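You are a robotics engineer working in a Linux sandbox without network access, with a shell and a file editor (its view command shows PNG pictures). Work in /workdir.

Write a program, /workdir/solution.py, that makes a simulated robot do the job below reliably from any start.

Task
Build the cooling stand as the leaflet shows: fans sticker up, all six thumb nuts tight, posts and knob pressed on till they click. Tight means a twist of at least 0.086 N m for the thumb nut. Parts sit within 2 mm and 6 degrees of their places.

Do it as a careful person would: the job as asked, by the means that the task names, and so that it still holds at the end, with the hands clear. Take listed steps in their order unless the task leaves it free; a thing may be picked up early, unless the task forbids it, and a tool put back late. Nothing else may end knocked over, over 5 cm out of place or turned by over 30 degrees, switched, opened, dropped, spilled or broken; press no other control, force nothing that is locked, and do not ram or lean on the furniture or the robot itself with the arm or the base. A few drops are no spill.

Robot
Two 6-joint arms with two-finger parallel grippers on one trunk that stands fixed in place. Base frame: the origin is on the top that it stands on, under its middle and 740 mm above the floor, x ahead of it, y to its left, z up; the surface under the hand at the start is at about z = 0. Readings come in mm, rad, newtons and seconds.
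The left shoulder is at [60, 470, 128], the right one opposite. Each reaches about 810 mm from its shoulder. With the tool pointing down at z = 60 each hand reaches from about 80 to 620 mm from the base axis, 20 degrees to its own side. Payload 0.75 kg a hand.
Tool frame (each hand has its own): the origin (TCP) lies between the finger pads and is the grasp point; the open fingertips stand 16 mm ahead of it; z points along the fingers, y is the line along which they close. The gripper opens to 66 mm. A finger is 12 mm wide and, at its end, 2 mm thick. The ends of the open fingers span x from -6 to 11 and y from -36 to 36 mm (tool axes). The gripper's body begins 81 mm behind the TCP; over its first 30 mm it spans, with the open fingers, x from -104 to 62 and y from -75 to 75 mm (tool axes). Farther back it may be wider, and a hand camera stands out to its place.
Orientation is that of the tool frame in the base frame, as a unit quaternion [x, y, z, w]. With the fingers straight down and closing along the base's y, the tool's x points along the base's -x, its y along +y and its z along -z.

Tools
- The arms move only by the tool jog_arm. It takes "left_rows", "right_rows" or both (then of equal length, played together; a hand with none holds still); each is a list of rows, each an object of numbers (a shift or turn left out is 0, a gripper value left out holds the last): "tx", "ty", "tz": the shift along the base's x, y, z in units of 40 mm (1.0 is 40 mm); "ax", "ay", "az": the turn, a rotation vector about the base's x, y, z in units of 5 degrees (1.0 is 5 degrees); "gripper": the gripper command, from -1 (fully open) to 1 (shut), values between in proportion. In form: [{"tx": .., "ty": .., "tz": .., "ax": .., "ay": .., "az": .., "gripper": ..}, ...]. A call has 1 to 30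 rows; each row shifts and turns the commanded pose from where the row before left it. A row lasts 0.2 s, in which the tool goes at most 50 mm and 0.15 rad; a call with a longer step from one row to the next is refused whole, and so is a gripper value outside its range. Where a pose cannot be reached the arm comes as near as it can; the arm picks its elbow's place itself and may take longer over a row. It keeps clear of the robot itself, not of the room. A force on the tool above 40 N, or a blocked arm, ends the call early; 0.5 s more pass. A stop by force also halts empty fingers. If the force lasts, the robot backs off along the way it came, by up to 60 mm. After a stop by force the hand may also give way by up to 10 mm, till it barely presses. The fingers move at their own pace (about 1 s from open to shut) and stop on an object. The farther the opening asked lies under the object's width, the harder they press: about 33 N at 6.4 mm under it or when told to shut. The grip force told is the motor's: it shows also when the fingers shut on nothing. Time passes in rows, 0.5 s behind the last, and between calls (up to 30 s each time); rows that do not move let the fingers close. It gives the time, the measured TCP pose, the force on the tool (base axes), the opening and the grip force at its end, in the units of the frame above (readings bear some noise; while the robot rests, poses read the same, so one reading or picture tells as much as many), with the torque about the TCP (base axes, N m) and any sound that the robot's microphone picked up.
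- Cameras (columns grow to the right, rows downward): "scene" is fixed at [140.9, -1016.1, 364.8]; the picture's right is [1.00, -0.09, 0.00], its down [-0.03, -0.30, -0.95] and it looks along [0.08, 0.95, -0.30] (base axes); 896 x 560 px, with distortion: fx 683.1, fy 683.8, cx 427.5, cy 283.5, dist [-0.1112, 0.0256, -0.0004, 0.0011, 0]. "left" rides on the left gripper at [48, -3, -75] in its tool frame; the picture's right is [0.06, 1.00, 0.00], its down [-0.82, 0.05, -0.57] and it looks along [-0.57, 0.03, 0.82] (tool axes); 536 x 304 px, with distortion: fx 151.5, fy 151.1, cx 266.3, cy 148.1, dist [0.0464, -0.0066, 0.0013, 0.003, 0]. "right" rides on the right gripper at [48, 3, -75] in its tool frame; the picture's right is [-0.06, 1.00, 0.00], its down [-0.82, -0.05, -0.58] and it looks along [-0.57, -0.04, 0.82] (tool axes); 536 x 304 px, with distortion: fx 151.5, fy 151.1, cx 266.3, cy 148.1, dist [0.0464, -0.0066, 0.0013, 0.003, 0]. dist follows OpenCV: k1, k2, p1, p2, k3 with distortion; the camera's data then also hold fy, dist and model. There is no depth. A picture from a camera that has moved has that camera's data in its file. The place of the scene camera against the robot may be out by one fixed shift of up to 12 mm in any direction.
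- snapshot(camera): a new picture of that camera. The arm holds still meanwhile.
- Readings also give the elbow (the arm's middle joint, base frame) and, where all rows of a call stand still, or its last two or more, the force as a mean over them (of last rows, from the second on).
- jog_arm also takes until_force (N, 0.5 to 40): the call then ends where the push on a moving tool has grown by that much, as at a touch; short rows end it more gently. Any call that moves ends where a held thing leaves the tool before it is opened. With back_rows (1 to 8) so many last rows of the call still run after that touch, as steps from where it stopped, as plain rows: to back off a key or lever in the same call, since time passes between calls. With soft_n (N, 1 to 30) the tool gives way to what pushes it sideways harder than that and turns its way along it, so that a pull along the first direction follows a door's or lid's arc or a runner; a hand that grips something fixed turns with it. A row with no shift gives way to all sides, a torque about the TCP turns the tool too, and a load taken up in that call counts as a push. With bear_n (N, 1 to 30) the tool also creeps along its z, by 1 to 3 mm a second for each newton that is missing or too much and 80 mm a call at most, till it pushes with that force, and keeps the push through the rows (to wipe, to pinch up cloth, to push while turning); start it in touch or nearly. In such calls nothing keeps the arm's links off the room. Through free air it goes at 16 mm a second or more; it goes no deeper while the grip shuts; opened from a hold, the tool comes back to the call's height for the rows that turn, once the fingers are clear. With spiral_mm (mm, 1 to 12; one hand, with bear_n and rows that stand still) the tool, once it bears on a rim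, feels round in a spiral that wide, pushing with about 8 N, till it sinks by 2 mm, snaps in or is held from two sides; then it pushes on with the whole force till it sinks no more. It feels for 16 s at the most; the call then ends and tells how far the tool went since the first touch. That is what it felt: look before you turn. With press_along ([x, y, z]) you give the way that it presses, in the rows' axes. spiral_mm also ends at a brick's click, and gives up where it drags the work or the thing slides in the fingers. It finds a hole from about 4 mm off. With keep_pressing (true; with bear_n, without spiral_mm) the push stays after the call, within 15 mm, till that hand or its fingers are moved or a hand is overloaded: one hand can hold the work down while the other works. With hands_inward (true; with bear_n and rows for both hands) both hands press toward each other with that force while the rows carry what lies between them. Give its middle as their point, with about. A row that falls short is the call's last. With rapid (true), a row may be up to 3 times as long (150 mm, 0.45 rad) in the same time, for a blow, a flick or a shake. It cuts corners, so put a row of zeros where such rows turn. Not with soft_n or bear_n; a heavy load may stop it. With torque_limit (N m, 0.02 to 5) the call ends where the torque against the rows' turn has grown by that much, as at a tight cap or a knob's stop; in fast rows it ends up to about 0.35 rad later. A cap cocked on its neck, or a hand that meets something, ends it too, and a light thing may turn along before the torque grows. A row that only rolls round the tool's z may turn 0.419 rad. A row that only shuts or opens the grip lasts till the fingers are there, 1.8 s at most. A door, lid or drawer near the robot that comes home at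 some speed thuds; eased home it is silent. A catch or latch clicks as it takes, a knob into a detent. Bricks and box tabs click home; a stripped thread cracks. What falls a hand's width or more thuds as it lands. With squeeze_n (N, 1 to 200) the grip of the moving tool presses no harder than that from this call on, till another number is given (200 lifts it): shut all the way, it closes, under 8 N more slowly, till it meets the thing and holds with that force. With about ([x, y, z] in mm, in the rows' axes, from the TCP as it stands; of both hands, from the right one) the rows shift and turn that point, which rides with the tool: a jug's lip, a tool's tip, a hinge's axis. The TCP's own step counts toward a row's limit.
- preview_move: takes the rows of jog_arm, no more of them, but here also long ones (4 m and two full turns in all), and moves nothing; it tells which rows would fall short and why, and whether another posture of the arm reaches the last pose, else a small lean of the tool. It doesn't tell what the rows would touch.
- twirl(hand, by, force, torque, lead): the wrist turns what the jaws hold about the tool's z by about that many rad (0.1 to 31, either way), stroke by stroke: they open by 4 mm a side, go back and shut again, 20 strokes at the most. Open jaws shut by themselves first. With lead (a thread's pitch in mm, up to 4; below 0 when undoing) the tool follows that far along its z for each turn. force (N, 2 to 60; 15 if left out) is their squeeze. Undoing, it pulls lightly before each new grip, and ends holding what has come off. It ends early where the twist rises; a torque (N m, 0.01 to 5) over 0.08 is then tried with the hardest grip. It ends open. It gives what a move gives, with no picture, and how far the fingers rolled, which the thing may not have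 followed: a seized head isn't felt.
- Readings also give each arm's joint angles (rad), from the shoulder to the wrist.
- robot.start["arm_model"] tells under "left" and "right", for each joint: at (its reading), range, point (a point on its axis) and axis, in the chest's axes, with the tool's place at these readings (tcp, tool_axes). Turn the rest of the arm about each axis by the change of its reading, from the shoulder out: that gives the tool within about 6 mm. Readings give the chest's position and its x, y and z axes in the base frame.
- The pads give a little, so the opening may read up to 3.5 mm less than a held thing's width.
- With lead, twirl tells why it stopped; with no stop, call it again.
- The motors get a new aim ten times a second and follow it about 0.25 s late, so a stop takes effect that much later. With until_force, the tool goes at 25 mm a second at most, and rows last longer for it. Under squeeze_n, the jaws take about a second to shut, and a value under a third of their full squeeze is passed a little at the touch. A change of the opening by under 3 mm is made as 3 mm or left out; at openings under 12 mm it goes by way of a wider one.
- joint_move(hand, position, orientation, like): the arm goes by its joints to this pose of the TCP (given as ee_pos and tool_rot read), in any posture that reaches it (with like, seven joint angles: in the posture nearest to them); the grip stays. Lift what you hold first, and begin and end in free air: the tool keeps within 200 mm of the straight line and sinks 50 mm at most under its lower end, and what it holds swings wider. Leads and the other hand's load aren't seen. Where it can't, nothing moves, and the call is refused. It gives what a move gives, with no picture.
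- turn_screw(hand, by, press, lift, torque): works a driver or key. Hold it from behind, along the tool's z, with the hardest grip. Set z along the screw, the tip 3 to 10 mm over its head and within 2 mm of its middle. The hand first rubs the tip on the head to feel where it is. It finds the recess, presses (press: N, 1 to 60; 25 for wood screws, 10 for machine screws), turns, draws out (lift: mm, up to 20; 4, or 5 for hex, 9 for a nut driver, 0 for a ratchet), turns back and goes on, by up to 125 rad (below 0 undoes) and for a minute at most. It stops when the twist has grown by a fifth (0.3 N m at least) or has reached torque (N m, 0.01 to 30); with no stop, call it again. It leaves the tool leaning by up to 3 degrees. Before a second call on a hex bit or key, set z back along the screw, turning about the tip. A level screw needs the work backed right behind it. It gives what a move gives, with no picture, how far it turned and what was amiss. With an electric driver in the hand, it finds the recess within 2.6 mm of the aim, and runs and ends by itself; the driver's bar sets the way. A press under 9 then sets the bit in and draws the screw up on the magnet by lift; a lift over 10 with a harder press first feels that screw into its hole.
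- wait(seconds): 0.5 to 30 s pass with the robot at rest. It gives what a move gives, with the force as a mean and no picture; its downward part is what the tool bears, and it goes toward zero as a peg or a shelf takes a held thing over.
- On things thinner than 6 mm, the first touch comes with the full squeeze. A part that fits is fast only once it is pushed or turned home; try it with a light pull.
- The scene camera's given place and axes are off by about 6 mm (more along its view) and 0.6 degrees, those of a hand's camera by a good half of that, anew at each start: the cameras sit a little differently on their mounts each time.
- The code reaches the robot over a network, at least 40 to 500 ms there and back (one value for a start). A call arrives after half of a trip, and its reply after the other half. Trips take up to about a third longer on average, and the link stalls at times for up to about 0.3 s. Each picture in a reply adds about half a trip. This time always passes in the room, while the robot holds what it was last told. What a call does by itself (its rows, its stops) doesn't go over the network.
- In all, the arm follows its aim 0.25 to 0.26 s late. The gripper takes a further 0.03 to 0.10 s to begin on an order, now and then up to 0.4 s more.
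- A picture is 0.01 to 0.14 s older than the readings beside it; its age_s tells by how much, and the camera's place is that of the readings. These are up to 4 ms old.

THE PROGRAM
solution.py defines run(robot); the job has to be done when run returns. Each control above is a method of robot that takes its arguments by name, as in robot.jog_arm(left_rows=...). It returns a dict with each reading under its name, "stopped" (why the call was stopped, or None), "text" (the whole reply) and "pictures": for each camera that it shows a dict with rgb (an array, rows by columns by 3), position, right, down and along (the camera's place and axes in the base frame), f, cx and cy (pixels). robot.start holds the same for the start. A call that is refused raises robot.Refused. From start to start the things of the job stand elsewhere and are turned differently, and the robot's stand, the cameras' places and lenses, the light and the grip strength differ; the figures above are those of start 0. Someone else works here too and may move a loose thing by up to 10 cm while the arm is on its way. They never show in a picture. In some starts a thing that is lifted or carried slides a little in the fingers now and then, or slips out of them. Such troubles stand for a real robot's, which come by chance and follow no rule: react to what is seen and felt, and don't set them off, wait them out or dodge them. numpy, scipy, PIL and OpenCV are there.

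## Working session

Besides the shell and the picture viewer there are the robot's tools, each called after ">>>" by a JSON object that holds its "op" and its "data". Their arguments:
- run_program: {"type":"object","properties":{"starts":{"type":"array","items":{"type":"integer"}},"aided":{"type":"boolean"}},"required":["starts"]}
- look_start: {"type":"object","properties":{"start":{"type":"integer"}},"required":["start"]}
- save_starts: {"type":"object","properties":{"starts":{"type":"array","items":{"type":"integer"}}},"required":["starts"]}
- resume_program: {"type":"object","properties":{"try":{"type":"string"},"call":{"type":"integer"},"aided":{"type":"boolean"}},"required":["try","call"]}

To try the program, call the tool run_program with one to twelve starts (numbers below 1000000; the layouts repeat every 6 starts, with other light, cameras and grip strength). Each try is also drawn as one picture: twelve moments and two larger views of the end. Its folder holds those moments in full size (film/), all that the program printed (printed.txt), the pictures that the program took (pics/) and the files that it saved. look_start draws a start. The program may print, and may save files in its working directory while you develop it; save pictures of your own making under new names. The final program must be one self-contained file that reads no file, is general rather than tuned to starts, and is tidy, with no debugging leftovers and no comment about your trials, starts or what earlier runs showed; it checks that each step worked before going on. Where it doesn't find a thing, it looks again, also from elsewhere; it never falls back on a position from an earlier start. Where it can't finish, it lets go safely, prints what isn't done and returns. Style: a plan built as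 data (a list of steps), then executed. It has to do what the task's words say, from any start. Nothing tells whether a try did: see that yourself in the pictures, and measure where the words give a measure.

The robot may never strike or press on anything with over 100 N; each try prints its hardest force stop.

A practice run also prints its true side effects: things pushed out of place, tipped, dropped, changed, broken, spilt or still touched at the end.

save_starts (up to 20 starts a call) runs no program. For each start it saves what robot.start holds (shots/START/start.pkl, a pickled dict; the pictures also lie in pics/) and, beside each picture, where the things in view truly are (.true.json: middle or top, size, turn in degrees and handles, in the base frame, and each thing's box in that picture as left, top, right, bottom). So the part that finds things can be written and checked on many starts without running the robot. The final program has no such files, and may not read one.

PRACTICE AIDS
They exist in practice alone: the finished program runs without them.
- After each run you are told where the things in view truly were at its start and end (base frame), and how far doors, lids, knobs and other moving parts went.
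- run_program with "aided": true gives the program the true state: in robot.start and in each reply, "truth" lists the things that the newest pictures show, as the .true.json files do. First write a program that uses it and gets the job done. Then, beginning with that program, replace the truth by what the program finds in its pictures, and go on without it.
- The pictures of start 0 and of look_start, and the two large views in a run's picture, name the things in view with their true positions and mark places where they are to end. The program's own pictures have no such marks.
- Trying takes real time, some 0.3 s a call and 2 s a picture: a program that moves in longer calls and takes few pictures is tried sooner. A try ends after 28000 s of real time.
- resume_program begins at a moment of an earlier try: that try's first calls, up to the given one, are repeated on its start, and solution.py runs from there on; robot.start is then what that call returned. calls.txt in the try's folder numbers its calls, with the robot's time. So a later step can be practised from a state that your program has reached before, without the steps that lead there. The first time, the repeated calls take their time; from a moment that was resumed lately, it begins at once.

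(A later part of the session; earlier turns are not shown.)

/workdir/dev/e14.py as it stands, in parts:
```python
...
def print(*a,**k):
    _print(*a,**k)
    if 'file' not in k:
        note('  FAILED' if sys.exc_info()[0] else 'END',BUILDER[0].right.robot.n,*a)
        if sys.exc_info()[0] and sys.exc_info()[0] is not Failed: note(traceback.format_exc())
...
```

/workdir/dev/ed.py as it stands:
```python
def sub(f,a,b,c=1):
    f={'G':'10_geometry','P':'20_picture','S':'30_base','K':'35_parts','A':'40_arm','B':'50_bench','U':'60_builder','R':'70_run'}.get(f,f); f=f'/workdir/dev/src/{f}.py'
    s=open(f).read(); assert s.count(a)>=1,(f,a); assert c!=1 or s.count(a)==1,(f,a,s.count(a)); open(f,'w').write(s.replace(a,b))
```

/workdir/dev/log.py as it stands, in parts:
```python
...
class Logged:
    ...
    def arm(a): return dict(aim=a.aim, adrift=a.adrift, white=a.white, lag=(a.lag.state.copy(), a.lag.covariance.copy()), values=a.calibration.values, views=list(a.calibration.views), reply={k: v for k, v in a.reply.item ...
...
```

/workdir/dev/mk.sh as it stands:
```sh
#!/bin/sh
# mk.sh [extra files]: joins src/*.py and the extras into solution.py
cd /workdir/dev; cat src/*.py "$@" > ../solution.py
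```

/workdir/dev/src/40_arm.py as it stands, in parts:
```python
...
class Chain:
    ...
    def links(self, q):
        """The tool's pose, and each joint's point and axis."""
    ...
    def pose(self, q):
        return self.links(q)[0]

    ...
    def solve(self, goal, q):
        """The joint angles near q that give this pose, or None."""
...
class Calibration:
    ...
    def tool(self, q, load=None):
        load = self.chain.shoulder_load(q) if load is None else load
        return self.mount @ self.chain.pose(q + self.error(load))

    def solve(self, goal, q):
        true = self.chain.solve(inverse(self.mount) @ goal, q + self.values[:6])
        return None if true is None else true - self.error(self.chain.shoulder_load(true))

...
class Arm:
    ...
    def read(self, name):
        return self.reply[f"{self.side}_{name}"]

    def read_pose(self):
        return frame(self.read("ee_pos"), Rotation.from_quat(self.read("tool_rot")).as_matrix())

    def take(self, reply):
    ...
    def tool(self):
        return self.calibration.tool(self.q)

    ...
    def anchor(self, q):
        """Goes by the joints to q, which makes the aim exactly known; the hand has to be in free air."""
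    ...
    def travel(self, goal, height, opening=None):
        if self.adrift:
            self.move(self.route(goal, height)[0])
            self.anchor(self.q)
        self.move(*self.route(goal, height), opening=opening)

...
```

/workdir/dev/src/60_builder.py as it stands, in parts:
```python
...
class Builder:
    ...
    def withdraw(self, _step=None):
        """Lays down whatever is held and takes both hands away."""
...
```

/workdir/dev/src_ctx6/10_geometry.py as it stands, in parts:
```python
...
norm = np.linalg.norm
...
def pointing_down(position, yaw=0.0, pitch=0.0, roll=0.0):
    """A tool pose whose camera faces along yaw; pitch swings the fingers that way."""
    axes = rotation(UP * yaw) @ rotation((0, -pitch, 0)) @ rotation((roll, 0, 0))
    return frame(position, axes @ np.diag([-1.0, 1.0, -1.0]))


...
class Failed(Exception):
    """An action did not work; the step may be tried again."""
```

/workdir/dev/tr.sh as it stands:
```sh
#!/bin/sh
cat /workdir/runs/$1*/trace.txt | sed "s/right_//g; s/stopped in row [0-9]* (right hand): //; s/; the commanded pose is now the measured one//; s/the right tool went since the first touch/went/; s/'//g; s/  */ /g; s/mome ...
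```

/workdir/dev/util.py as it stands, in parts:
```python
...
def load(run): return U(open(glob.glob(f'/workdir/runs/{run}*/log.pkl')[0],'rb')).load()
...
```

View /workdir/v/a.png

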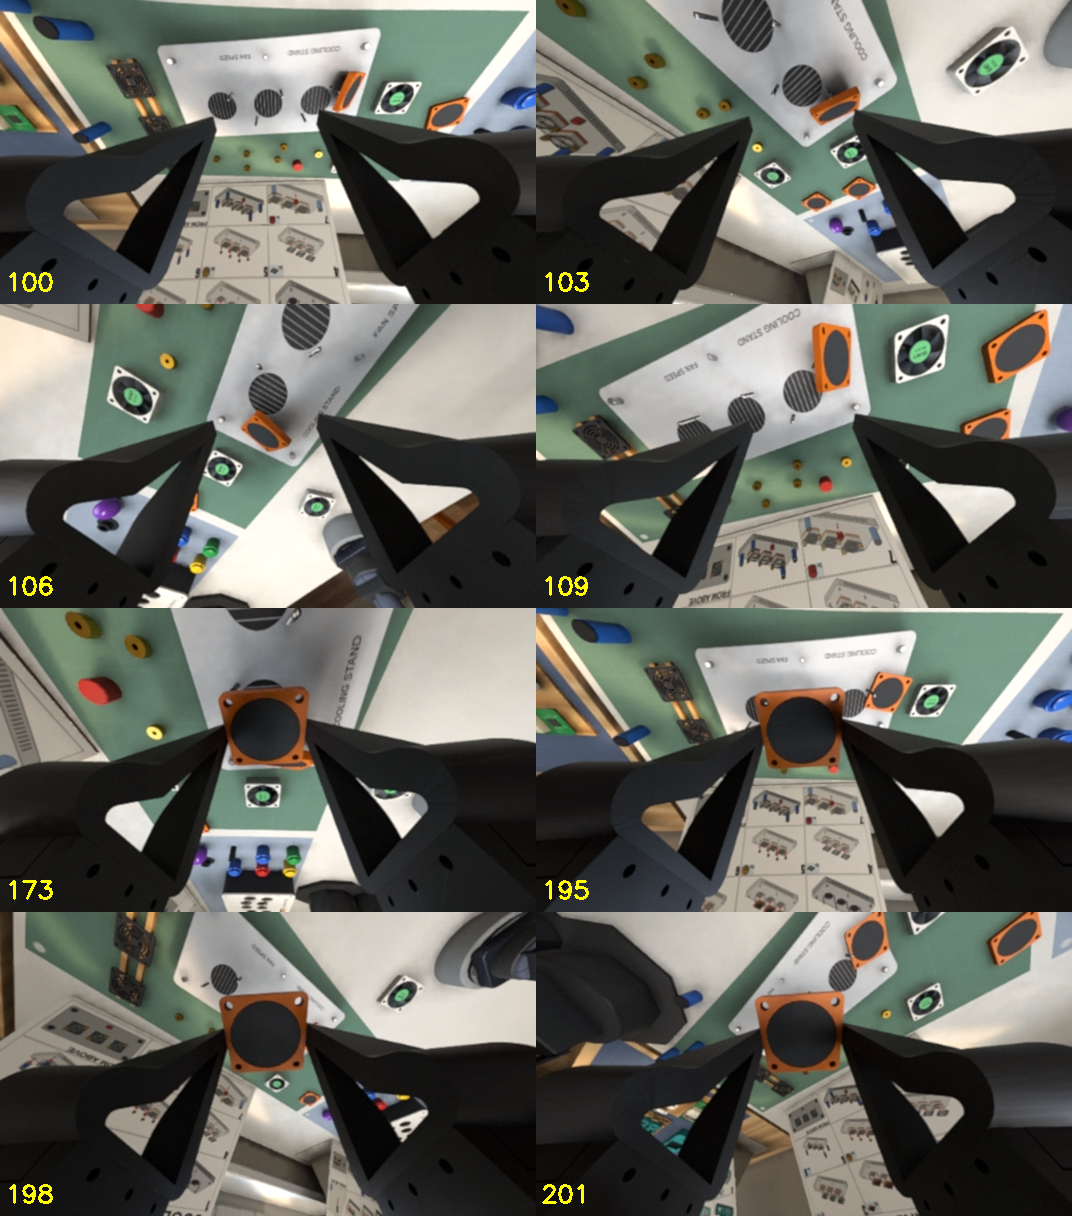

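```bash
cd /workdir/dev; cat > ctx.sh <<'E'
#!/bin/sh
# ctx.sh RUN PATTERN BEFORE AFTER
./tr.sh $1 | grep -v "^survey" | sed 's/np.float64//g; s/array//g; s/\(\.[0-9][0-9]\)[0-9]*/\1/g' | grep -B${3:-8} -A${4:-3} -m1 "$2" | cut -c1-140; echo ----
E
chmod +x ctx.sh; python3 - <<'E'
from util import *
D=load('026_start61'); print(D['log'][0]['k']); print(D['log'][0]['r']['text'][-500:]); print(D['log'][2]['r']['text'][-200:])
E
./ctx.sh 026_start65 "fan jams" 16 12; ./ctx.sh 026_start64 "post 4: the base" 6 8;  ./ctx.sh 026_start65 "close on the nut" 8 4
```

```text
{'hand': 'left', 'position': [332.0502432578671, 413.171652881205, 272.0648321025421], 'orientation': [-1.124247705910402e-16, 0.9999944086982312, -0.0006838863656381742, 0.003273357865205935], 'like': [0.20591682527477564, -0.26729241685021465, 0.0, 1.7153546723514677, 0.00011563189772500404, 1.6943519282777617, 0.20525860458757744]}
oint angles: [0.859, 0.88, 0.0, 0.037, 0.005, 2.211, 0.864]
left_elbow: [235.9, 266.0, 273.1]
right_ee_pos: [353.6, -426.0, 332.9]
right_tool_rot: [-0.002, 1.0, -0.002, -0.005]
right_wrist_force: [-2.3, -0.6, -2.0]
right_moment: [0.11, -0.19, 0.05]
right_gripper_width: 66.1
right_grip_force: 0.0
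right_joint angles: [0.148, -0.145, 0.0, 1.379, -0.002, 1.918, 0.143]
right_elbow: [76.0, -468.0, 432.7]
chest position: [-0.0, 0.0, 128.0]
chest axes: [[1.0, 0.0, 0.0], [0.0, 1.0, 0.0], [0.0, 0.0, 1.0]]
s: [0.15, -0.143, 0.0, 1.377, -0.002, 1.92, 0.143]
right_elbow: [76.0, -468.0, 432.7]
chest position: [-0.0, 0.0, 128.0]
chest axes: [[1.0, 0.0, 0.0], [0.0, 1.0, 0.0], [0.0, 0.0, 1.0]]
stops so far: 1
 again 1.0 [317.39 -11.83 13.57 0.05 0.17 88.84]
 grasp right fan [317.39 -11.83 13.57] spin 28 pitch 0 x 2
 again 1.0 [317.18 -11.86 13.95 -0.02 0.24 89.06]
 settle 330 1.0 dz 0.68 lean [-0.55 -0.27 0.18]
 settle 331 0.39 dz 0.14 lean [-0.23 0.19 -0.05]
 grip 332 0 -> 49.0 23.0 tool [317.4 -8.05 21.67]
 took 332 [-0. 0.08 -0. -0.2 -0. 0.03]
 held 335 0.99 74 [ 1.92 -0.01 2.36 0.29 -0.28 -0.11] [1.9 0.23 5.35]
 base 0.94 31 [ 225.57 -212.41 28.07 -0.01 0. -68.73]
 settle 339 0.66 dz -0.84 lean [-0.09 -0.11 0.12]
 tap 341 [0. 0.] [ 0.14 0.74 -0.34]
 settle 344 0.49 dz 0.26 lean [-0.11 0.01 0.13]
 tap 346 [ 0. -0.25] [-0.3 0.3 -0.12]
 settle 351 0.76 dz 1.9 lean [ 0.08 0.28 -0.22]
 tap 355 [ 0.25 -0.5 ] [ 0.51 0.57 -5.98]
 short 364 6.96
 FAILED 364 fan 1: the fan jams on the studs
 base again 0.84 91 [ 226.92 -212.01 28.01 0. -0.01 -69.13]
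 held 370 1.0 78 [ 0.39 0.02 -5.42 -0.11 0.77 -0.02] [ 1.52 0.28 10.77]
 base 0.93 25 [ 226.3 -212.01 28.01 0. -0. -68.72]
 settle 373 0.48 dz -0.07 lean [-0.08 0.09 -0.19]
 tap 375 [0. 0.] [-0.1 -0.35 -7.04]
 short 384 0.21
 grip 385 66 -> 66.0 0.0 tool [ 214.17 -136.12 62.12]
 base 0.92 58 [ 226.39 -212.6 28.17 0.04 0.01 -69.04]
 check 389 0.97 85 [-0.7 -0.65 -0.24 -0.47 -0.08 0.42]
fan 2 389 t 780.3
 grasp right fan [149.71 0.02 15.66] spin 5 pitch 0 x 2
 again 0.97 [149.45 -0.04 14.48 -0.12 0.19 84.25]
----
 settle 1269 0.62 dz 1.66 lean [-0.07 0.07 0.03]
 settle 1270 0.37 dz -0.46 lean [-0.02 -0.18 0.05]
 grip 1271 0 -> 20.5 31.2 tool [ 343.12 -485.41 43.69]
 took 1271 [-0. 0. 0. 0.14 0. 0.07]
 held 1274 0.98 49 [-2.2 0.01 -0. -0. -3.5 -0. ] [ 3.96 0.02 -4.42]
 base 0.43 6 [ 227.85 -211.81 28.1 0.01 0.01 -105.97]
 FAILED 1276 post 4: the base is not where it was
 base again 0.87 47 [ 228.53 -211.69 28.22 0.01 -0.02 -105.91]
 held 1282 1.0 50 [ 0.02 -0.02 0. 0.01 -0.01 0. ] [ 3.94 -0. -4.42]
 base 0.76 10 [ 228.69 -211.8 28.15 -0. -0.02 -105.85]
 settle 1287 0.26 dz 0.67 lean [-0.03 0.02 0.08]
 tap 1289 [0. 0.] [0.71 1.14 0.81]
 settle 1292 0.12 dz -0.43 lean [-0.16 -0.05 -0.33]
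 tap 1294 [0. 0.] [ 0.37 -0.92 -3.69]
 short 1298 0.07
----
 grip 782 24.5 -> 25.0 0.1 tool [ 183.94 -126.48 72.33]
 settle 784 0.27 dz -1.61 lean [-0.04 -0.11 0.14]
 grip 785 0 -> 13.5 22.9 tool [ 185.11 -126.45 71.48]
 wound -2.65 [0.86 1.1 5.48]
 stroke 787 False 2.7 [-0.75 2.95 5.06] 13.5 None 
 grip 788 24.5 -> 24.5 0.0 tool [ 184.14 -127.47 71.55]
 settle 792 0.72 dz -0.95 lean [0.25 0.39 0.36]
 grip 793 0 -> 0.0 18.5 tool [ 186.66 -126.71 71.95]
 FAILED 793 thumb nut 1: the fingers did not close on the nut
 grip 794 12.0 -> 12.0 0.1 tool [ 186.56 -126.71 71.95]
 base again 0.9 63 [ 233.81 -200.29 28.08 0.01 0.01 -72.78]
 base 0.97 65 [ 233.32 -200.38 27.45 0.02 0.06 -72.71]
 settle 807 0.29 dz 0.68 lean [-0.14 0.23 -0.12]
----
```

```bash
cd /workdir/dev; ./ctx.sh 026_start71 "did not close" 7 5; ./ctx.sh 026_start74 "did not close" 7 5; ./tr.sh 026_start67 | grep -v settle | grep -B17 -A6 "does not go" | sed 's/\(\.[0-9][0-9]\)[0-9]*/\1/g' | cut -c1-120
```

```text
 grasp right thumb nut [ 371.55 -244.29 12. ] spin 0 pitch 0 x 2
 again 1.0 [ 371.29 -244.51 11.97 -0. -0. 35.92]
 grasp right thumb nut [ 371.29 -244.51 11.97] spin 0 pitch 0 x 2
 again 1.0 [ 371.15 -244.5 11.94 -0. 0.02 35.92]
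 settle 530 0.59 dz 0.99 lean [ 0.38 0.22 -0.45]
 settle 534 0.24 dz 0.67 lean [ 0.37 0.08 -0.29]
 grip 535 0 -> 0.0 23.6 tool [ 372.45 -243.53 19.81]
 FAILED 535 thumb nut 1: the fingers did not close on the thumb nut
 grip 536 12.0 -> 12.0 0.0 tool [ 372.65 -243.22 20.01]
 base again 0.99 73 [ 225.11 -212.66 28.01 0.02 0. -68.91]
 sought 549 [((1.0), ([ 448.1 , -271.65, 9.11, -0.05, -0.1 , 0. ])), ((1.0), ([ 448.08, -271.65, 9.15, -0.04, -0.11, -0. ])), ((1.0), ([ 448
 grasp right thumb nut [ 448.1 -271.65 9.11] spin 150 pitch 0 x 2
 again 1.0 [ 447.17 -271.26 9.22 -0.03 0.05 177.07]
----
 grasp right fan [295.07 -5.12 14.03] spin 7 pitch 0 x 2
 again 1.0 [294.06 -4.98 13.85 0.2 0.11 69.97]
 grasp right fan [294.06 -4.98 13.85] spin 7 pitch 0 x 2
 again 1.0 [294.19 -5.24 14.14 0.11 0.25 69.8 ]
 settle 304 0.77 dz -0.6 lean [-0.09 0.06 -0.21]
 settle 305 0.35 dz -0.67 lean [ 0.14 -0.06 -0.23]
 grip 306 0 -> 0.0 20.3 tool [295.26 -3.48 18.8 ]
 FAILED 306 fan 1: the fingers did not close on the fan
 grip 307 12.0 -> 12.2 0.1 tool [295.48 -3.29 18.91]
 base again 0.82 75 [ 238.17 -215.76 28.05 0. -0.02 -114.14]
 sought 320 [((1.0), ([353.34, 34.76, 12.8 , -0.05, 0.27, 69.67])), ((1.0), ([353.34, 34.76, 12.8 , -0.06, 0.27, 69.68])), ((1.0), ([353.34,
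 grasp left fan [353.34 34.76 12.8 ] spin 36 pitch 0 x 2
 again 0.93 [353.96 34.11 12.3 -0.29 0.19 -19.79]
----
 again 0.74 [ 188.73 -442.44 49.16 -0.02 0.68 12.09]
 grip 1239 0 -> 20.5 33.0 tool [ 190.71 -441.72 45.41]
 took 1239 [ 0. 0.23 0. 0.11 -0. -0.18]
 held 1242 0.98 43 [-1.42 0.14 -0. 0.02 -2.39 0. ] [ 4.04 0.08 -3.18]
 base 0.97 30 [ 244.14 -212.23 28.17 0. -0.01 -87.28]
 tap 1249 [0. 0.] [ 0.67 -2.05 -1.04]
 tap 1256 [0. 0.] [ 1.6 -0.14 0.31]
 tap 1260 [0. 0.] [ 0.77 -0.51 0.47]
 tap 1267 [-0.25 0.25] [ 0.05 -0.28 0.44]
 tap 1274 [-0.25 0.5 ] [0.75 0.74 0.16]
 tap 1281 [-0.75 0.25] [-0.41 0.95 0.27]
 tap 1287 [-0.75 -0.25] [-0.76 -0.13 0.65]
 tap 1292 [-0.5 -1. ] [-0.43 -0.44 0.34]
 tap 1297 [-0.75 -1.5 ] [-1.25 -1.48 0.23]
 tap 1304 [-1.5 0.75] [-1.92 1.28 0.31]
 tap 1311 [0.25 1.25] [0.32 2.34 0.07]
 tap 1318 [0. 0.75] [-0.18 1.04 0.27]
 FAILED 1319 post 3: the post does not go over its pin
 base again 0.87 43 [ 245.15 -212.64 28.15 0.01 -0.01 -87.29]
 held 1325 0.98 43 [ 0.12 0.01 -0. -0.02 0.99 -0. ] [ 3.92 0.09 -3.2 ]
 base 0.9 27 [ 244.2 -212.69 28.26 0.02 -0. -87.25]
 tap 1332 [0. 0.] [ 0.63 -1.49 -4. ]
 short 1335 0.07
 grip 1336 37 -> 37.3 0.1 tool [188.42 -86.18 74.13]
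```

```bash
cd /workdir/dev; cat > e15.py <<'E'
def run(robot):
    robot=Logged(robot); B=Builder(robot); a=B.left; q0=a.q.copy()
    rest=a.solve(pointing_down((330, 0.88 * a.shoulder[1], 270)))
    def jm(q,tag):
        t=a.reply['t']; pose=a.chain.pose(q)
        try: r=a.take(robot.joint_move(hand='left',position=pose[:3,3].tolist(),orientation=Rotation.from_matrix(pose[:3,:3]).as_quat().tolist(),like=np.insert(q,2,0).tolist()))
        except robot.Refused as e: print(tag,'refused',str(e)[:100]); return
        print(tag,round(r['t']-t,1),np.round(r['left_ee_pos']),'elbow',a.q[2].round(2),r['left_joint angles'][3],'wanted',q[2].round(2),r['stopped'])
    for k in range(3): jm(rest,'rest')
    over=q0.copy(); over[2]=0.12; over[1]+=.025; over[4]+=.025
    for e in (0.5,0.9,1.3):
        jm(over,'over'); jm(over,'over')
        q=q0.copy(); q[1]-=(e-q0[2])*.6; q[2]=e; q[4]-=(e-q0[2])*.4
        jm(q,' bend')
        jm(rest,' rest'); jm(rest,' rest')
E
./mk.sh log.py e15.py; python3 - <<'E'
from util import *
D=load('026_start65')
for l in D['log']:
    r=l['r']
    if r.get('stopped') and 'torque' not in r['stopped']: print(l['n'],l['tag'],l['where'][:5],r['stopped'][:70],r['right_ee_pos'],r['right_wrist_force'])
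E
./tr.sh 026_start65 | sed -n '/^thumb nut 1/,/FAILED/p' | grep -v "grip\|settle" | sed 's/\(\.[0-9][0-9]\)[0-9]*/\1/g' | cut -c1-130 | tail -22
```

```text
789 thumb nut 1 ['roll', 'take_nut', 'screw_down', 'carry_out', 'carry_out'] stopped in row 14 (right hand): the force on the tool passed its limit [185.7, -135.9, 70.2] [-0.7, -0.4, 4.5]
 held 721 1.0 25 [ 0.54 0.09 -0. 0. -0.01 0. ] [1.35 0.31 6.38]
 base 0.85 41 [ 226.33 -212.15 27.95 0.01 0. -69.12]
 tap 727 [0. 0.] [-2.46 -2.32 0.7 ]
 tap 731 [0. 0.] [-1.31 0.13 -3.09]
 short 733 0.27
 base 0.89 56 [ 226.48 -212.58 27.58 0.02 0.06 -68.89]
 wound -2.64 [-2.2 1.28 10.87]
 stroke 745 False 2.71 [-1.6 1.07 9.06] 13.5 None 
 wound -2.65 [1.07 0.9 6.58]
 stroke 752 False 2.71 [0.25 1.55 6.17] 13.9 None 
 wound -2.65 [0.4 0.69 6.49]
 stroke 758 False 2.71 [-0.44 2.23 6. ] 13.5 None 
 wound -2.64 [0.94 1.21 7.03]
 stroke 764 False 2.7 [-0.34 2.2 6.42] 14.0 None 
 base 0.95 61 [ 225.84 -213.24 27.57 0.02 0.04 -68.57]
 wound -2.65 [0.72 0.78 7.59]
 stroke 775 False 2.71 [0.48 2.54 7.11] 13.6 None 
 wound -2.65 [0.35 1.17 6.97]
 stroke 781 False 2.7 [-1.3 2.66 6.13] 14.0 None 
 wound -2.65 [0.86 1.1 5.48]
 stroke 787 False 2.7 [-0.75 2.95 5.06] 13.5 None 
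 FAILED 793 thumb nut 1: the fingers did not close on the nut
```

>>> {"op": "run_program", "data": {"starts": [61], "aided": true}}

```text
start 61: the program ran to its end; ended at 28 s after 18 calls; force stops 0; side effects: none; picture: runs/027_start61/film.png
truly, at the start (base frame, mm): cooling stand base middle [258.0, -204.0, 31.0], turned -87.0 degrees; dust filter middle [95.0, -29.0, 4.0], turned -55.0 degrees; white fan middle [179.0, -5.0, 8.0], turned -99.0 degrees; finger guard middle [269.0, -416.0, 11.0], turned -96.0 degrees; dust filter middle [212.0, 108.0, 4.0], turned -75.0 degrees; white fan middle [256.0, -3.0, 8.0], turned -76.0 degrees; finger guard middle [351.0, -425.0, 11.0], turned -96.0 degrees; dust filter middle [308.0, 114.0, 4.0], turned -89.0 degrees; white fan middle [414.0, -20.0, 8.0], turned -74.0 degrees; finger guard middle [432.0, -434.0, 11.0], turned -96.0 degrees; thumb nut middle [312.0, 1.0, 6.0], turned 90.0 degrees; thumb nut middle [434.0, -184.0, 6.0], turned 111.0 degrees; thumb nut middle [367.0, -115.0, 6.0], turned 115.0 degrees; thumb nut middle [431.0, -243.0, 6.0], turned 63.0 degrees; thumb nut middle [377.0, -239.0, 6.0], turned 102.0 degrees; thumb nut middle [393.0, -282.0, 6.0], turned 78.0 degrees
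truly, at the end (base frame, mm): cooling stand base middle [258.0, -204.0, 31.0], turned -87.0 degrees; dust filter middle [95.0, -29.0, 4.0], turned -55.0 degrees; white fan middle [179.0, -5.0, 8.0], turned -99.0 degrees; finger guard middle [269.0, -416.0, 11.0], turned -96.0 degrees; dust filter middle [212.0, 108.0, 4.0], turned -75.0 degrees; white fan middle [256.0, -3.0, 8.0], turned -76.0 degrees; finger guard middle [351.0, -425.0, 11.0], turned -96.0 degrees; dust filter middle [308.0, 114.0, 4.0], turned -89.0 degrees; white fan middle [414.0, -20.0, 8.0], turned -74.0 degrees; finger guard middle [432.0, -434.0, 11.0], turned -96.0 degrees; thumb nut middle [312.0, 1.0, 6.0], turned 90.0 degrees; thumb nut middle [434.0, -184.0, 6.0], turned 111.0 degrees; thumb nut middle [367.0, -115.0, 6.0], turned 115.0 degrees; thumb nut middle [431.0, -243.0, 6.0], turned 63.0 degrees; thumb nut middle [377.0, -239.0, 6.0], turned 102.0 degrees; thumb nut middle [393.0, -282.0, 6.0], turned 78.0 degrees
rest 2.5 [391.  82. 256.] elbow 0.04 0.037 wanted 1.72 None
rest 0.9 [391.  82. 256.] elbow 0.04 0.037 wanted 1.72 None
rest 0.8 [391.  82. 256.] elbow 0.03 0.037 wanted 1.72 None
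over 2.3 [291.  -5. 207.] elbow 0.11 0.091 wanted 0.12 None
over 1.0 [291.  -7. 200.] elbow 0.13 0.12 wanted 0.12 None
 bend 1.3 [285.   4. 226.] elbow 0.03 0.035 wanted 0.5 None
 rest 2.1 [369.  59. 241.] elbow 0.04 0.033 wanted 1.72 None
 rest 0.8 [373.  63. 242.] elbow 0.03 0.035 wanted 1.72 None
over 2.5 [290.  -4. 205.] elbow 0.1 0.094 wanted 0.12 None
over 0.9 [291.  -6. 202.] elbow 0.1 0.106 wanted 0.12 None
 bend 1.9 [286.   4. 222.] elbow 0.04 0.035 wanted 0.9 None
 rest 1.8 [374.  65. 248.] elbow 0.04 0.033 wanted 1.72 None
 rest 0.8 [374.  65. 248.] elbow 0.03 0.033 wanted 1.72 None
over 2.4 [290.  -5. 207.] elbow 0.09 0.089 wanted 0.12 None
over 1.0 [291.  -7. 199.] elbow 0.12 0.124 wanted 0.12 None
 bend 2.2 [285.   4. 221.] elbow 0.04 0.033 wanted 1.3 None
 rest 1.8 [373.  63. 244.] elbow 0.04 0.033 wanted 1.72 None
 rest 0.8 [373.  64. 244.] elbow 0.04 0.033 wanted 1.72 None
```

```bash
cd /workdir/dev; cat > e15.py <<'E'
def run(robot):
    robot=Logged(robot); B=Builder(robot); a=B.left; q0=a.q.copy()
    rest=a.solve(pointing_down((330, 0.88 * a.shoulder[1], 270)))
    def jm(q):
        pose=a.chain.pose(q)
        try: a.take(robot.joint_move(hand='left',position=pose[:3,3].tolist(),orientation=Rotation.from_matrix(pose[:3,:3]).as_quat().tolist(),like=np.insert(q,2,0).tolist()))
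        except robot.Refused as e: return 'refused'
        return a.read('joint angles')[3]
    def jog(v,n,hold=0):
        r=a.take(robot.jog_arm(left_rows=[dict(tx=v[0]/40/n,ty=v[1]/40/n,tz=v[2]/40/n)]*n+[dict(tx=0.)]*hold))
        return a.read('joint angles')[3],'R' if 'out of reach' in r['text'] else '',(r['stopped'] or '')[30:50]
    def out():
        p=a.chain.links(a.q)[1]; return (p[4]-p[1])/norm(p[4]-p[1])
    over=q0.copy(); over[2]=0.12; over[1]+=.025; over[4]+=.025
    first=True
    for d,n,hold,m in ((8,4,3,20),(8,4,3,20),(25,5,3,20),(3,3,3,20),(8,4,3,4),(25,2,0,3),(60,6,3,10)):
        s='' if first else [jm(over),jm(over)]; first=False; u=out()
        print((d,n,hold,m),s,jog(u*d,n,hold),jog(-u*(d+20),m),jog(-u*20,3),flush=True)
        if a.q[2]>.3: 
            jog(u*45,6); jog(u*5,2)
E
./mk.sh log.py e15.py
```

```text
(no output)
```

>>> {"op": "run_program", "data": {"starts": [61], "aided": true}}

```text
start 61: the program ran to its end; ended at 54 s after 33 calls; force stops 0; side effects: none; picture: runs/028_start61/film.png
truly, at the start (base frame, mm): cooling stand base middle [258.0, -204.0, 31.0], turned -87.0 degrees; dust filter middle [95.0, -29.0, 4.0], turned -55.0 degrees; white fan middle [179.0, -5.0, 8.0], turned -99.0 degrees; finger guard middle [269.0, -416.0, 11.0], turned -96.0 degrees; dust filter middle [212.0, 108.0, 4.0], turned -75.0 degrees; white fan middle [256.0, -3.0, 8.0], turned -76.0 degrees; finger guard middle [351.0, -425.0, 11.0], turned -96.0 degrees; dust filter middle [308.0, 114.0, 4.0], turned -89.0 degrees; white fan middle [414.0, -20.0, 8.0], turned -74.0 degrees; finger guard middle [432.0, -434.0, 11.0], turned -96.0 degrees; thumb nut middle [312.0, 1.0, 6.0], turned 90.0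 degrees; thumb nut middle [434.0, -184.0, 6.0], turned 111.0 degrees; thumb nut middle [367.0, -115.0, 6.0], turned 115.0 degrees; thumb nut middle [431.0, -243.0, 6.0], turned 63.0 degrees; thumb nut middle [377.0, -239.0, 6.0], turned 102.0 degrees; thumb nut middle [393.0, -282.0, 6.0], turned 78.0 degrees
truly, at the end (base frame, mm): cooling stand base middle [258.0, -204.0, 31.0], turned -87.0 degrees; dust filter middle [95.0, -29.0, 4.0], turned -55.0 degrees; white fan middle [179.0, -5.0, 8.0], turned -99.0 degrees; finger guard middle [269.0, -416.0, 11.0], turned -96.0 degrees; dust filter middle [212.0, 108.0, 4.0], turned -75.0 degrees; white fan middle [256.0, -3.0, 8.0], turned -76.0 degrees; finger guard middle [351.0, -425.0, 11.0], turned -96.0 degrees; dust filter middle [308.0, 114.0, 4.0], turned -89.0 degrees; white fan middle [414.0, -20.0, 8.0], turned -74.0 degrees; finger guard middle [432.0, -434.0, 11.0], turned -96.0 degrees; thumb nut middle [312.0, 1.0, 6.0], turned 90.0 degrees; thumb nut middle [434.0, -184.0, 6.0], turned 111.0 degrees; thumb nut middle [367.0, -115.0, 6.0], turned 115.0 degrees; thumb nut middle [431.0, -243.0, 6.0], turned 63.0 degrees; thumb nut middle [377.0, -239.0, 6.0], turned 102.0 degrees; thumb nut middle [393.0, -282.0, 6.0], turned 78.0 degrees
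(8, 4, 3, 20)  (0.175, 'R', '') (0.059, '', '') (0.052, 'R', '')
(8, 4, 3, 20) [0.169, 0.171] (0.175, 'R', '') (0.031, '', '') (0.03, '', '')
(25, 5, 3, 20) [0.103, 0.108] (0.108, 'R', '') (0.031, '', '') (0.03, '', '')
(3, 3, 3, 20) [0.106, 0.11] (0.112, '', '') (0.031, '', '') (0.03, '', '')
(8, 4, 3, 4) [0.082, 0.084] (0.131, 'R', '') (0.035, '', '') (0.033, '', '')
(25, 2, 0, 3) [0.082, 0.082] (0.082, 'R', '') (0.04, '', '') (0.04, '', '')
(60, 6, 3, 10) [0.065, 0.091] (0.091, 'R', '') (0.033, '', '') (0.031, '', '')
```

```bash
cd /workdir/dev; cat > e15.py <<'E'
def run(robot):
    robot=Logged(robot); B=Builder(robot); a=B.left; q0=a.q.copy()
    rest=a.solve(pointing_down((330, 0.88 * a.shoulder[1], 270)))
    def jm(q,like=True):
        pose=a.chain.pose(q); t=a.reply['t']
        try: a.take(robot.joint_move(hand='left',position=pose[:3,3].tolist(),orientation=Rotation.from_matrix(pose[:3,:3]).as_quat().tolist(),**(dict(like=np.insert(q,2,0).tolist()) if like else {})))
        except robot.Refused as e: return 'refused '+str(e)[:60]
        a.aim=pose
        return a.read('joint angles')[3],round(a.reply['t']-t,1)
    def jog(v,n,hold=0):
        r=a.take(robot.jog_arm(left_rows=[dict(tx=v[0]/40/n,ty=v[1]/40/n,tz=v[2]/40/n)]*n+[dict(tx=0.)]*hold))
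        return a.read('joint angles')[3],'R' if 'out of reach' in r['text'] else '',(r['stopped'] or '')[30:50]
    def out():
        p=a.chain.links(a.q)[1]; return (p[4]-p[1])/norm(p[4]-p[1])
    def with_(q,**k):
        q=q.copy()
        for n,v in k.items(): q[int(n[1])]+=v
        return q
    def bent(e): return with_(q0,j1=-(e-q0[2])*.5,j2=e-q0[2],j4=-(e-q0[2])*.5)
    over=bent(.08)
    V={'small':lambda:[jm(bent(.24)),jm(bent(.3)),jm(bent(.4)),jm(rest)],
       'spin':lambda:[jm(with_(rest,j5=2.6))],
       'inward,rest':lambda:[jog(-out()*40,4),jm(rest)],
       'swing':lambda:[jm(with_(bent(.3),j0=-.5)),jm(rest)],
       'pitch':lambda:[jm(with_(bent(.3),j4=-.6)),jm(with_(bent(.6),j4=-.6)),jm(rest)],
       'nolike':lambda:[jm(rest,False)],
       'twist':lambda:[jm(with_(rest,j3=1.2,j4=-.5))],
       'blocked':lambda:[jog(a.chain.pose(rest)[:3,3]-a.read_pose()[:3,3],15,4),jm(rest)]}
    for k,(name,f) in enumerate(list(V.items())*2):
        s='' if not k else [jm(over)[0],jm(over)[0]]
        if a.q[2]>.197: s=[s,jm(bent(.04))[0],jog(out()*6,3),jog(-out()*8,4),jm(over)[0]]
        if a.q[2]>.197: print('cannot get over',s); break
        print(name,s,f(),flush=True)
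E
./mk.sh log.py e15.py
```

```text
(no output)
```

>>> {"op": "run_program", "data": {"starts": [61], "aided": true}}

```text
start 61: the program ran to its end; ended at 20 s after 13 calls; force stops 0; side effects: none; picture: runs/029_start61/film.png
truly, at the start (base frame, mm): cooling stand base middle [258.0, -204.0, 31.0], turned -87.0 degrees; dust filter middle [95.0, -29.0, 4.0], turned -55.0 degrees; white fan middle [179.0, -5.0, 8.0], turned -99.0 degrees; finger guard middle [269.0, -416.0, 11.0], turned -96.0 degrees; dust filter middle [212.0, 108.0, 4.0], turned -75.0 degrees; white fan middle [256.0, -3.0, 8.0], turned -76.0 degrees; finger guard middle [351.0, -425.0, 11.0], turned -96.0 degrees; dust filter middle [308.0, 114.0, 4.0], turned -89.0 degrees; white fan middle [414.0, -20.0, 8.0], turned -74.0 degrees; finger guard middle [432.0, -434.0, 11.0], turned -96.0 degrees; thumb nut middle [312.0, 1.0, 6.0], turned 90.0 degrees; thumb nut middle [434.0, -184.0, 6.0], turned 111.0 degrees; thumb nut middle [367.0, -115.0, 6.0], turned 115.0 degrees; thumb nut middle [431.0, -243.0, 6.0], turned 63.0 degrees; thumb nut middle [377.0, -239.0, 6.0], turned 102.0 degrees; thumb nut middle [393.0, -282.0, 6.0], turned 78.0 degrees
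truly, at the end (base frame, mm): cooling stand base middle [258.0, -204.0, 31.0], turned -87.0 degrees; dust filter middle [95.0, -29.0, 4.0], turned -55.0 degrees; white fan middle [179.0, -5.0, 8.0], turned -99.0 degrees; finger guard middle [269.0, -416.0, 11.0], turned -96.0 degrees; dust filter middle [212.0, 108.0, 4.0], turned -75.0 degrees; white fan middle [256.0, -3.0, 8.0], turned -76.0 degrees; finger guard middle [351.0, -425.0, 11.0], turned -96.0 degrees; dust filter middle [308.0, 114.0, 4.0], turned -89.0 degrees; white fan middle [414.0, -20.0, 8.0], turned -74.0 degrees; finger guard middle [432.0, -434.0, 11.0], turned -96.0 degrees; thumb nut middle [312.0, 1.0, 6.0], turned 90.0 degrees; thumb nut middle [434.0, -184.0, 6.0], turned 111.0 degrees; thumb nut middle [367.0, -115.0, 6.0], turned 115.0 degrees; thumb nut middle [431.0, -243.0, 6.0], turned 63.0 degrees; thumb nut middle [377.0, -239.0, 6.0], turned 102.0 degrees; thumb nut middle [393.0, -282.0, 6.0], turned 78.0 degrees
small  [(0.169, 0.9), (0.086, 0.9), (0.035, 1.1), (0.035, 2.7)]
spin [0.037, 0.08] [(1.709, 2.6)]
cannot get over [[0.34, 0.344], 0.363, (0.3, 'R', ''), (0.532, '', ''), 0.353]
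```

```bash
cd /workdir/dev; rm -rf /tmp/lk; mkdir -p /workdir/dev/lk; rm -rf /workdir/dev/lk/*; python3 - <<'E'
s=open('e15.py').read()
s=s[:s.index("    V={")]+'''    sp=lambda v: with_(rest,j5=v)
    V=[lambda:[jm(sp(2.6)),jm(rest)],lambda:[jm(over),jm(rest),jm(a.q.copy()),jm(rest),jm(sp(2.6))],lambda:[jm(rest),jm(a.q.copy()),jm(rest),jm(sp(2.6)),jm(rest)],lambda:[jm(sp(1.5)),jm(sp(-1.5)),jm(rest)]]
    k=int(open('/workdir/dev/lk/k').read())
    print(k,V[k](),flush=True)
'''
open('e15.py','w').write(s)
E
echo 0 > lk/k; ./mk.sh log.py e15.py
```

```text
(no output)
```

>>> {"op": "run_program", "data": {"starts": [61], "aided": true}}

```text
start 61: the program ran to its end; ended at 5 s after 2 calls; force stops 1, the hardest at 42 N; side effects: none; picture: runs/030_start61/film.png
truly, at the start (base frame, mm): cooling stand base middle [258.0, -204.0, 31.0], turned -87.0 degrees; dust filter middle [95.0, -29.0, 4.0], turned -55.0 degrees; white fan middle [179.0, -5.0, 8.0], turned -99.0 degrees; finger guard middle [269.0, -416.0, 11.0], turned -96.0 degrees; dust filter middle [212.0, 108.0, 4.0], turned -75.0 degrees; white fan middle [256.0, -3.0, 8.0], turned -76.0 degrees; finger guard middle [351.0, -425.0, 11.0], turned -96.0 degrees; dust filter middle [308.0, 114.0, 4.0], turned -89.0 degrees; white fan middle [414.0, -20.0, 8.0], turned -74.0 degrees; finger guard middle [432.0, -434.0, 11.0], turned -96.0 degrees; thumb nut middle [312.0, 1.0, 6.0], turned 90.0 degrees; thumb nut middle [434.0, -184.0, 6.0], turned 111.0 degrees; thumb nut middle [367.0, -115.0, 6.0], turned 115.0 degrees; thumb nut middle [431.0, -243.0, 6.0], turned 63.0 degrees; thumb nut middle [377.0, -239.0, 6.0], turned 102.0 degrees; thumb nut middle [393.0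, -282.0, 6.0], turned 78.0 degrees
truly, at the end (base frame, mm): cooling stand base middle [258.0, -204.0, 31.0], turned -87.0 degrees; dust filter middle [95.0, -29.0, 4.0], turned -55.0 degrees; white fan middle [179.0, -5.0, 8.0], turned -99.0 degrees; finger guard middle [269.0, -416.0, 11.0], turned -96.0 degrees; dust filter middle [212.0, 108.0, 4.0], turned -75.0 degrees; white fan middle [256.0, -3.0, 8.0], turned -76.0 degrees; finger guard middle [351.0, -425.0, 11.0], turned -96.0 degrees; dust filter middle [308.0, 114.0, 4.0], turned -89.0 degrees; white fan middle [414.0, -20.0, 8.0], turned -74.0 degrees; finger guard middle [432.0, -434.0, 11.0], turned -96.0 degrees; thumb nut middle [312.0, 1.0, 6.0], turned 90.0 degrees; thumb nut middle [434.0, -184.0, 6.0], turned 111.0 degrees; thumb nut middle [367.0, -115.0, 6.0], turned 115.0 degrees; thumb nut middle [431.0, -243.0, 6.0], turned 63.0 degrees; thumb nut middle [377.0, -239.0, 6.0], turned 102.0 degrees; thumb nut middle [393.0, -282.0, 6.0], turned 78.0 degrees
0 [(0.075, 2.1), (1.709, 2.6)]
```

```bash
cd /workdir/dev; echo 2 > lk/k
```

```text
(no output)
```

>>> {"op": "run_program", "data": {"starts": [61], "aided": true}}

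```text
start 61: the program ran to its end; ended at 10 s after 5 calls; force stops 0; side effects: none; picture: runs/031_start61/film.png
truly, at the start (base frame, mm): cooling stand base middle [258.0, -204.0, 31.0], turned -87.0 degrees; dust filter middle [95.0, -29.0, 4.0], turned -55.0 degrees; white fan middle [179.0, -5.0, 8.0], turned -99.0 degrees; finger guard middle [269.0, -416.0, 11.0], turned -96.0 degrees; dust filter middle [212.0, 108.0, 4.0], turned -75.0 degrees; white fan middle [256.0, -3.0, 8.0], turned -76.0 degrees; finger guard middle [351.0, -425.0, 11.0], turned -96.0 degrees; dust filter middle [308.0, 114.0, 4.0], turned -89.0 degrees; white fan middle [414.0, -20.0, 8.0], turned -74.0 degrees; finger guard middle [432.0, -434.0, 11.0], turned -96.0 degrees; thumb nut middle [312.0, 1.0, 6.0], turned 90.0 degrees; thumb nut middle [434.0, -184.0, 6.0], turned 111.0 degrees; thumb nut middle [367.0, -115.0, 6.0], turned 115.0 degrees; thumb nut middle [431.0, -243.0, 6.0], turned 63.0 degrees; thumb nut middle [377.0, -239.0, 6.0], turned 102.0 degrees; thumb nut middle [393.0, -282.0, 6.0], turned 78.0 degrees
truly, at the end (base frame, mm): cooling stand base middle [258.0, -204.0, 31.0], turned -87.0 degrees; dust filter middle [95.0, -29.0, 4.0], turned -55.0 degrees; white fan middle [179.0, -5.0, 8.0], turned -99.0 degrees; finger guard middle [269.0, -416.0, 11.0], turned -96.0 degrees; dust filter middle [212.0, 108.0, 4.0], turned -75.0 degrees; white fan middle [256.0, -3.0, 8.0], turned -76.0 degrees; finger guard middle [351.0, -425.0, 11.0], turned -96.0 degrees; dust filter middle [308.0, 114.0, 4.0], turned -89.0 degrees; white fan middle [414.0, -20.0, 8.0], turned -74.0 degrees; finger guard middle [432.0, -434.0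, 11.0], turned -96.0 degrees; thumb nut middle [312.0, 1.0, 6.0], turned 90.0 degrees; thumb nut middle [434.0, -184.0, 6.0], turned 111.0 degrees; thumb nut middle [367.0, -115.0, 6.0], turned 115.0 degrees; thumb nut middle [431.0, -243.0, 6.0], turned 63.0 degrees; thumb nut middle [377.0, -239.0, 6.0], turned 102.0 degrees; thumb nut middle [393.0, -282.0, 6.0], turned 78.0 degrees
2 [(1.712, 2.5), (1.714, 0.8), (1.714, 0.9), (1.717, 2.7), (1.717, 2.7)]
```

```bash
cd /workdir/dev; python3 - <<'E'
from ed import sub
sub('U','''        if arm.q[2] < 0.7 and arm.tool[2, 3] > 170:  # on a straight line a stretched elbow may bend the wrong way
            arm.anchor(arm.solve(rest))
        arm.travel(rest, 150)
''','''        if arm.tool[2, 3] > 170:
            arm.bend_elbow(arm.solve(rest))
        arm.travel(rest, 150)
''')
sub('A','''    def follow(self, path, opening=None, free=True):''','''    def bend_elbow(self, q):
        """Takes a stretched arm to q by its joints; on a straight line the elbow may bend the wrong way."""
        for _ in range(5):
            if self.q[2] > STRAIGHT_ELBOW + 0.4:
                return
            if self.q[2] < STRAIGHT_ELBOW:
                self.anchor(np.r_[self.q[:2], 0.08, self.q[3], min(self.q[4], 2.1), self.q[5]])
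            self.anchor(q)
        raise Failed(f"the {self.side} elbow does not bend")

    def follow(self, path, opening=None, free=True):''')
sub('A','''TIP = 16.0 ''','''STRAIGHT_ELBOW = 0.2  # its reading when the arm is stretched out
TIP = 16.0 ''')
E
cat > e15.py <<'E'
def run(robot):
    robot=Logged(robot); B=Builder(robot); B.withdraw()
    print([(l['name'][:5],l['r']['left_joint angles'][3],l['r']['stopped']) for l in robot.log])
E
./mk.sh log.py e15.py
```

```text
(no output)
```

>>> {"op": "run_program", "data": {"starts": [61,61,61], "aided": true}}

```text
start 61: the program ran to its end; ended at 13 s after 6 calls; force stops 1, the hardest at 40 N; side effects: none; picture: runs/032_start61/film.png
truly, at the start (base frame, mm): cooling stand base middle [258.0, -204.0, 31.0], turned -87.0 degrees; dust filter middle [95.0, -29.0, 4.0], turned -55.0 degrees; white fan middle [179.0, -5.0, 8.0], turned -99.0 degrees; finger guard middle [269.0, -416.0, 11.0], turned -96.0 degrees; dust filter middle [212.0, 108.0, 4.0], turned -75.0 degrees; white fan middle [256.0, -3.0, 8.0], turned -76.0 degrees; finger guard middle [351.0, -425.0, 11.0], turned -96.0 degrees; dust filter middle [308.0, 114.0, 4.0], turned -89.0 degrees; white fan middle [414.0, -20.0, 8.0], turned -74.0 degrees; finger guard middle [432.0, -434.0, 11.0], turned -96.0 degrees; thumb nut middle [312.0, 1.0, 6.0], turned 90.0 degrees; thumb nut middle [434.0, -184.0, 6.0], turned 111.0 degrees; thumb nut middle [367.0, -115.0, 6.0], turned 115.0 degrees; thumb nut middle [431.0, -243.0, 6.0], turned 63.0 degrees; thumb nut middle [377.0, -239.0, 6.0], turned 102.0 degrees; thumb nut middle [393.0, -282.0, 6.0], turned 78.0 degrees
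truly, at the end (base frame, mm): cooling stand base middle [258.0, -204.0, 31.0], turned -87.0 degrees; dust filter middle [95.0, -29.0, 4.0], turned -55.0 degrees; white fan middle [179.0, -5.0, 8.0], turned -99.0 degrees; finger guard middle [269.0, -416.0, 11.0], turned -96.0 degrees; dust filter middle [212.0, 108.0, 4.0], turned -75.0 degrees; white fan middle [256.0, -3.0, 8.0], turned -76.0 degrees; finger guard middle [351.0, -425.0, 11.0], turned -96.0 degrees; dust filter middle [308.0, 114.0, 4.0], turned -89.0 degrees; white fan middle [414.0, -20.0, 8.0], turned -74.0 degrees; finger guard middle [432.0, -434.0, 11.0], turned -96.0 degrees; thumb nut middle [312.0, 1.0, 6.0], turned 90.0 degrees; thumb nut middle [434.0, -184.0, 6.0], turned 111.0 degrees; thumb nut middle [367.0, -115.0, 6.0], turned 115.0 degrees; thumb nut middle [431.0, -243.0, 6.0], turned 63.0 degrees; thumb nut middle [377.0, -239.0, 6.0], turned 102.0 degrees; thumb nut middle [393.0, -282.0, 6.0], turned 78.0 degrees
[('joint', 0.103, None), ('joint', 0.04, None), ('joint', 0.056, 'stopped (left hand): the force on the tool passed its limit at 40 N (the readings are from after the stop); the commanded pose is now the measured one'), ('joint', 1.702, None), ('jog_a', 1.714, None), ('jog_a', 1.714, None)]
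```

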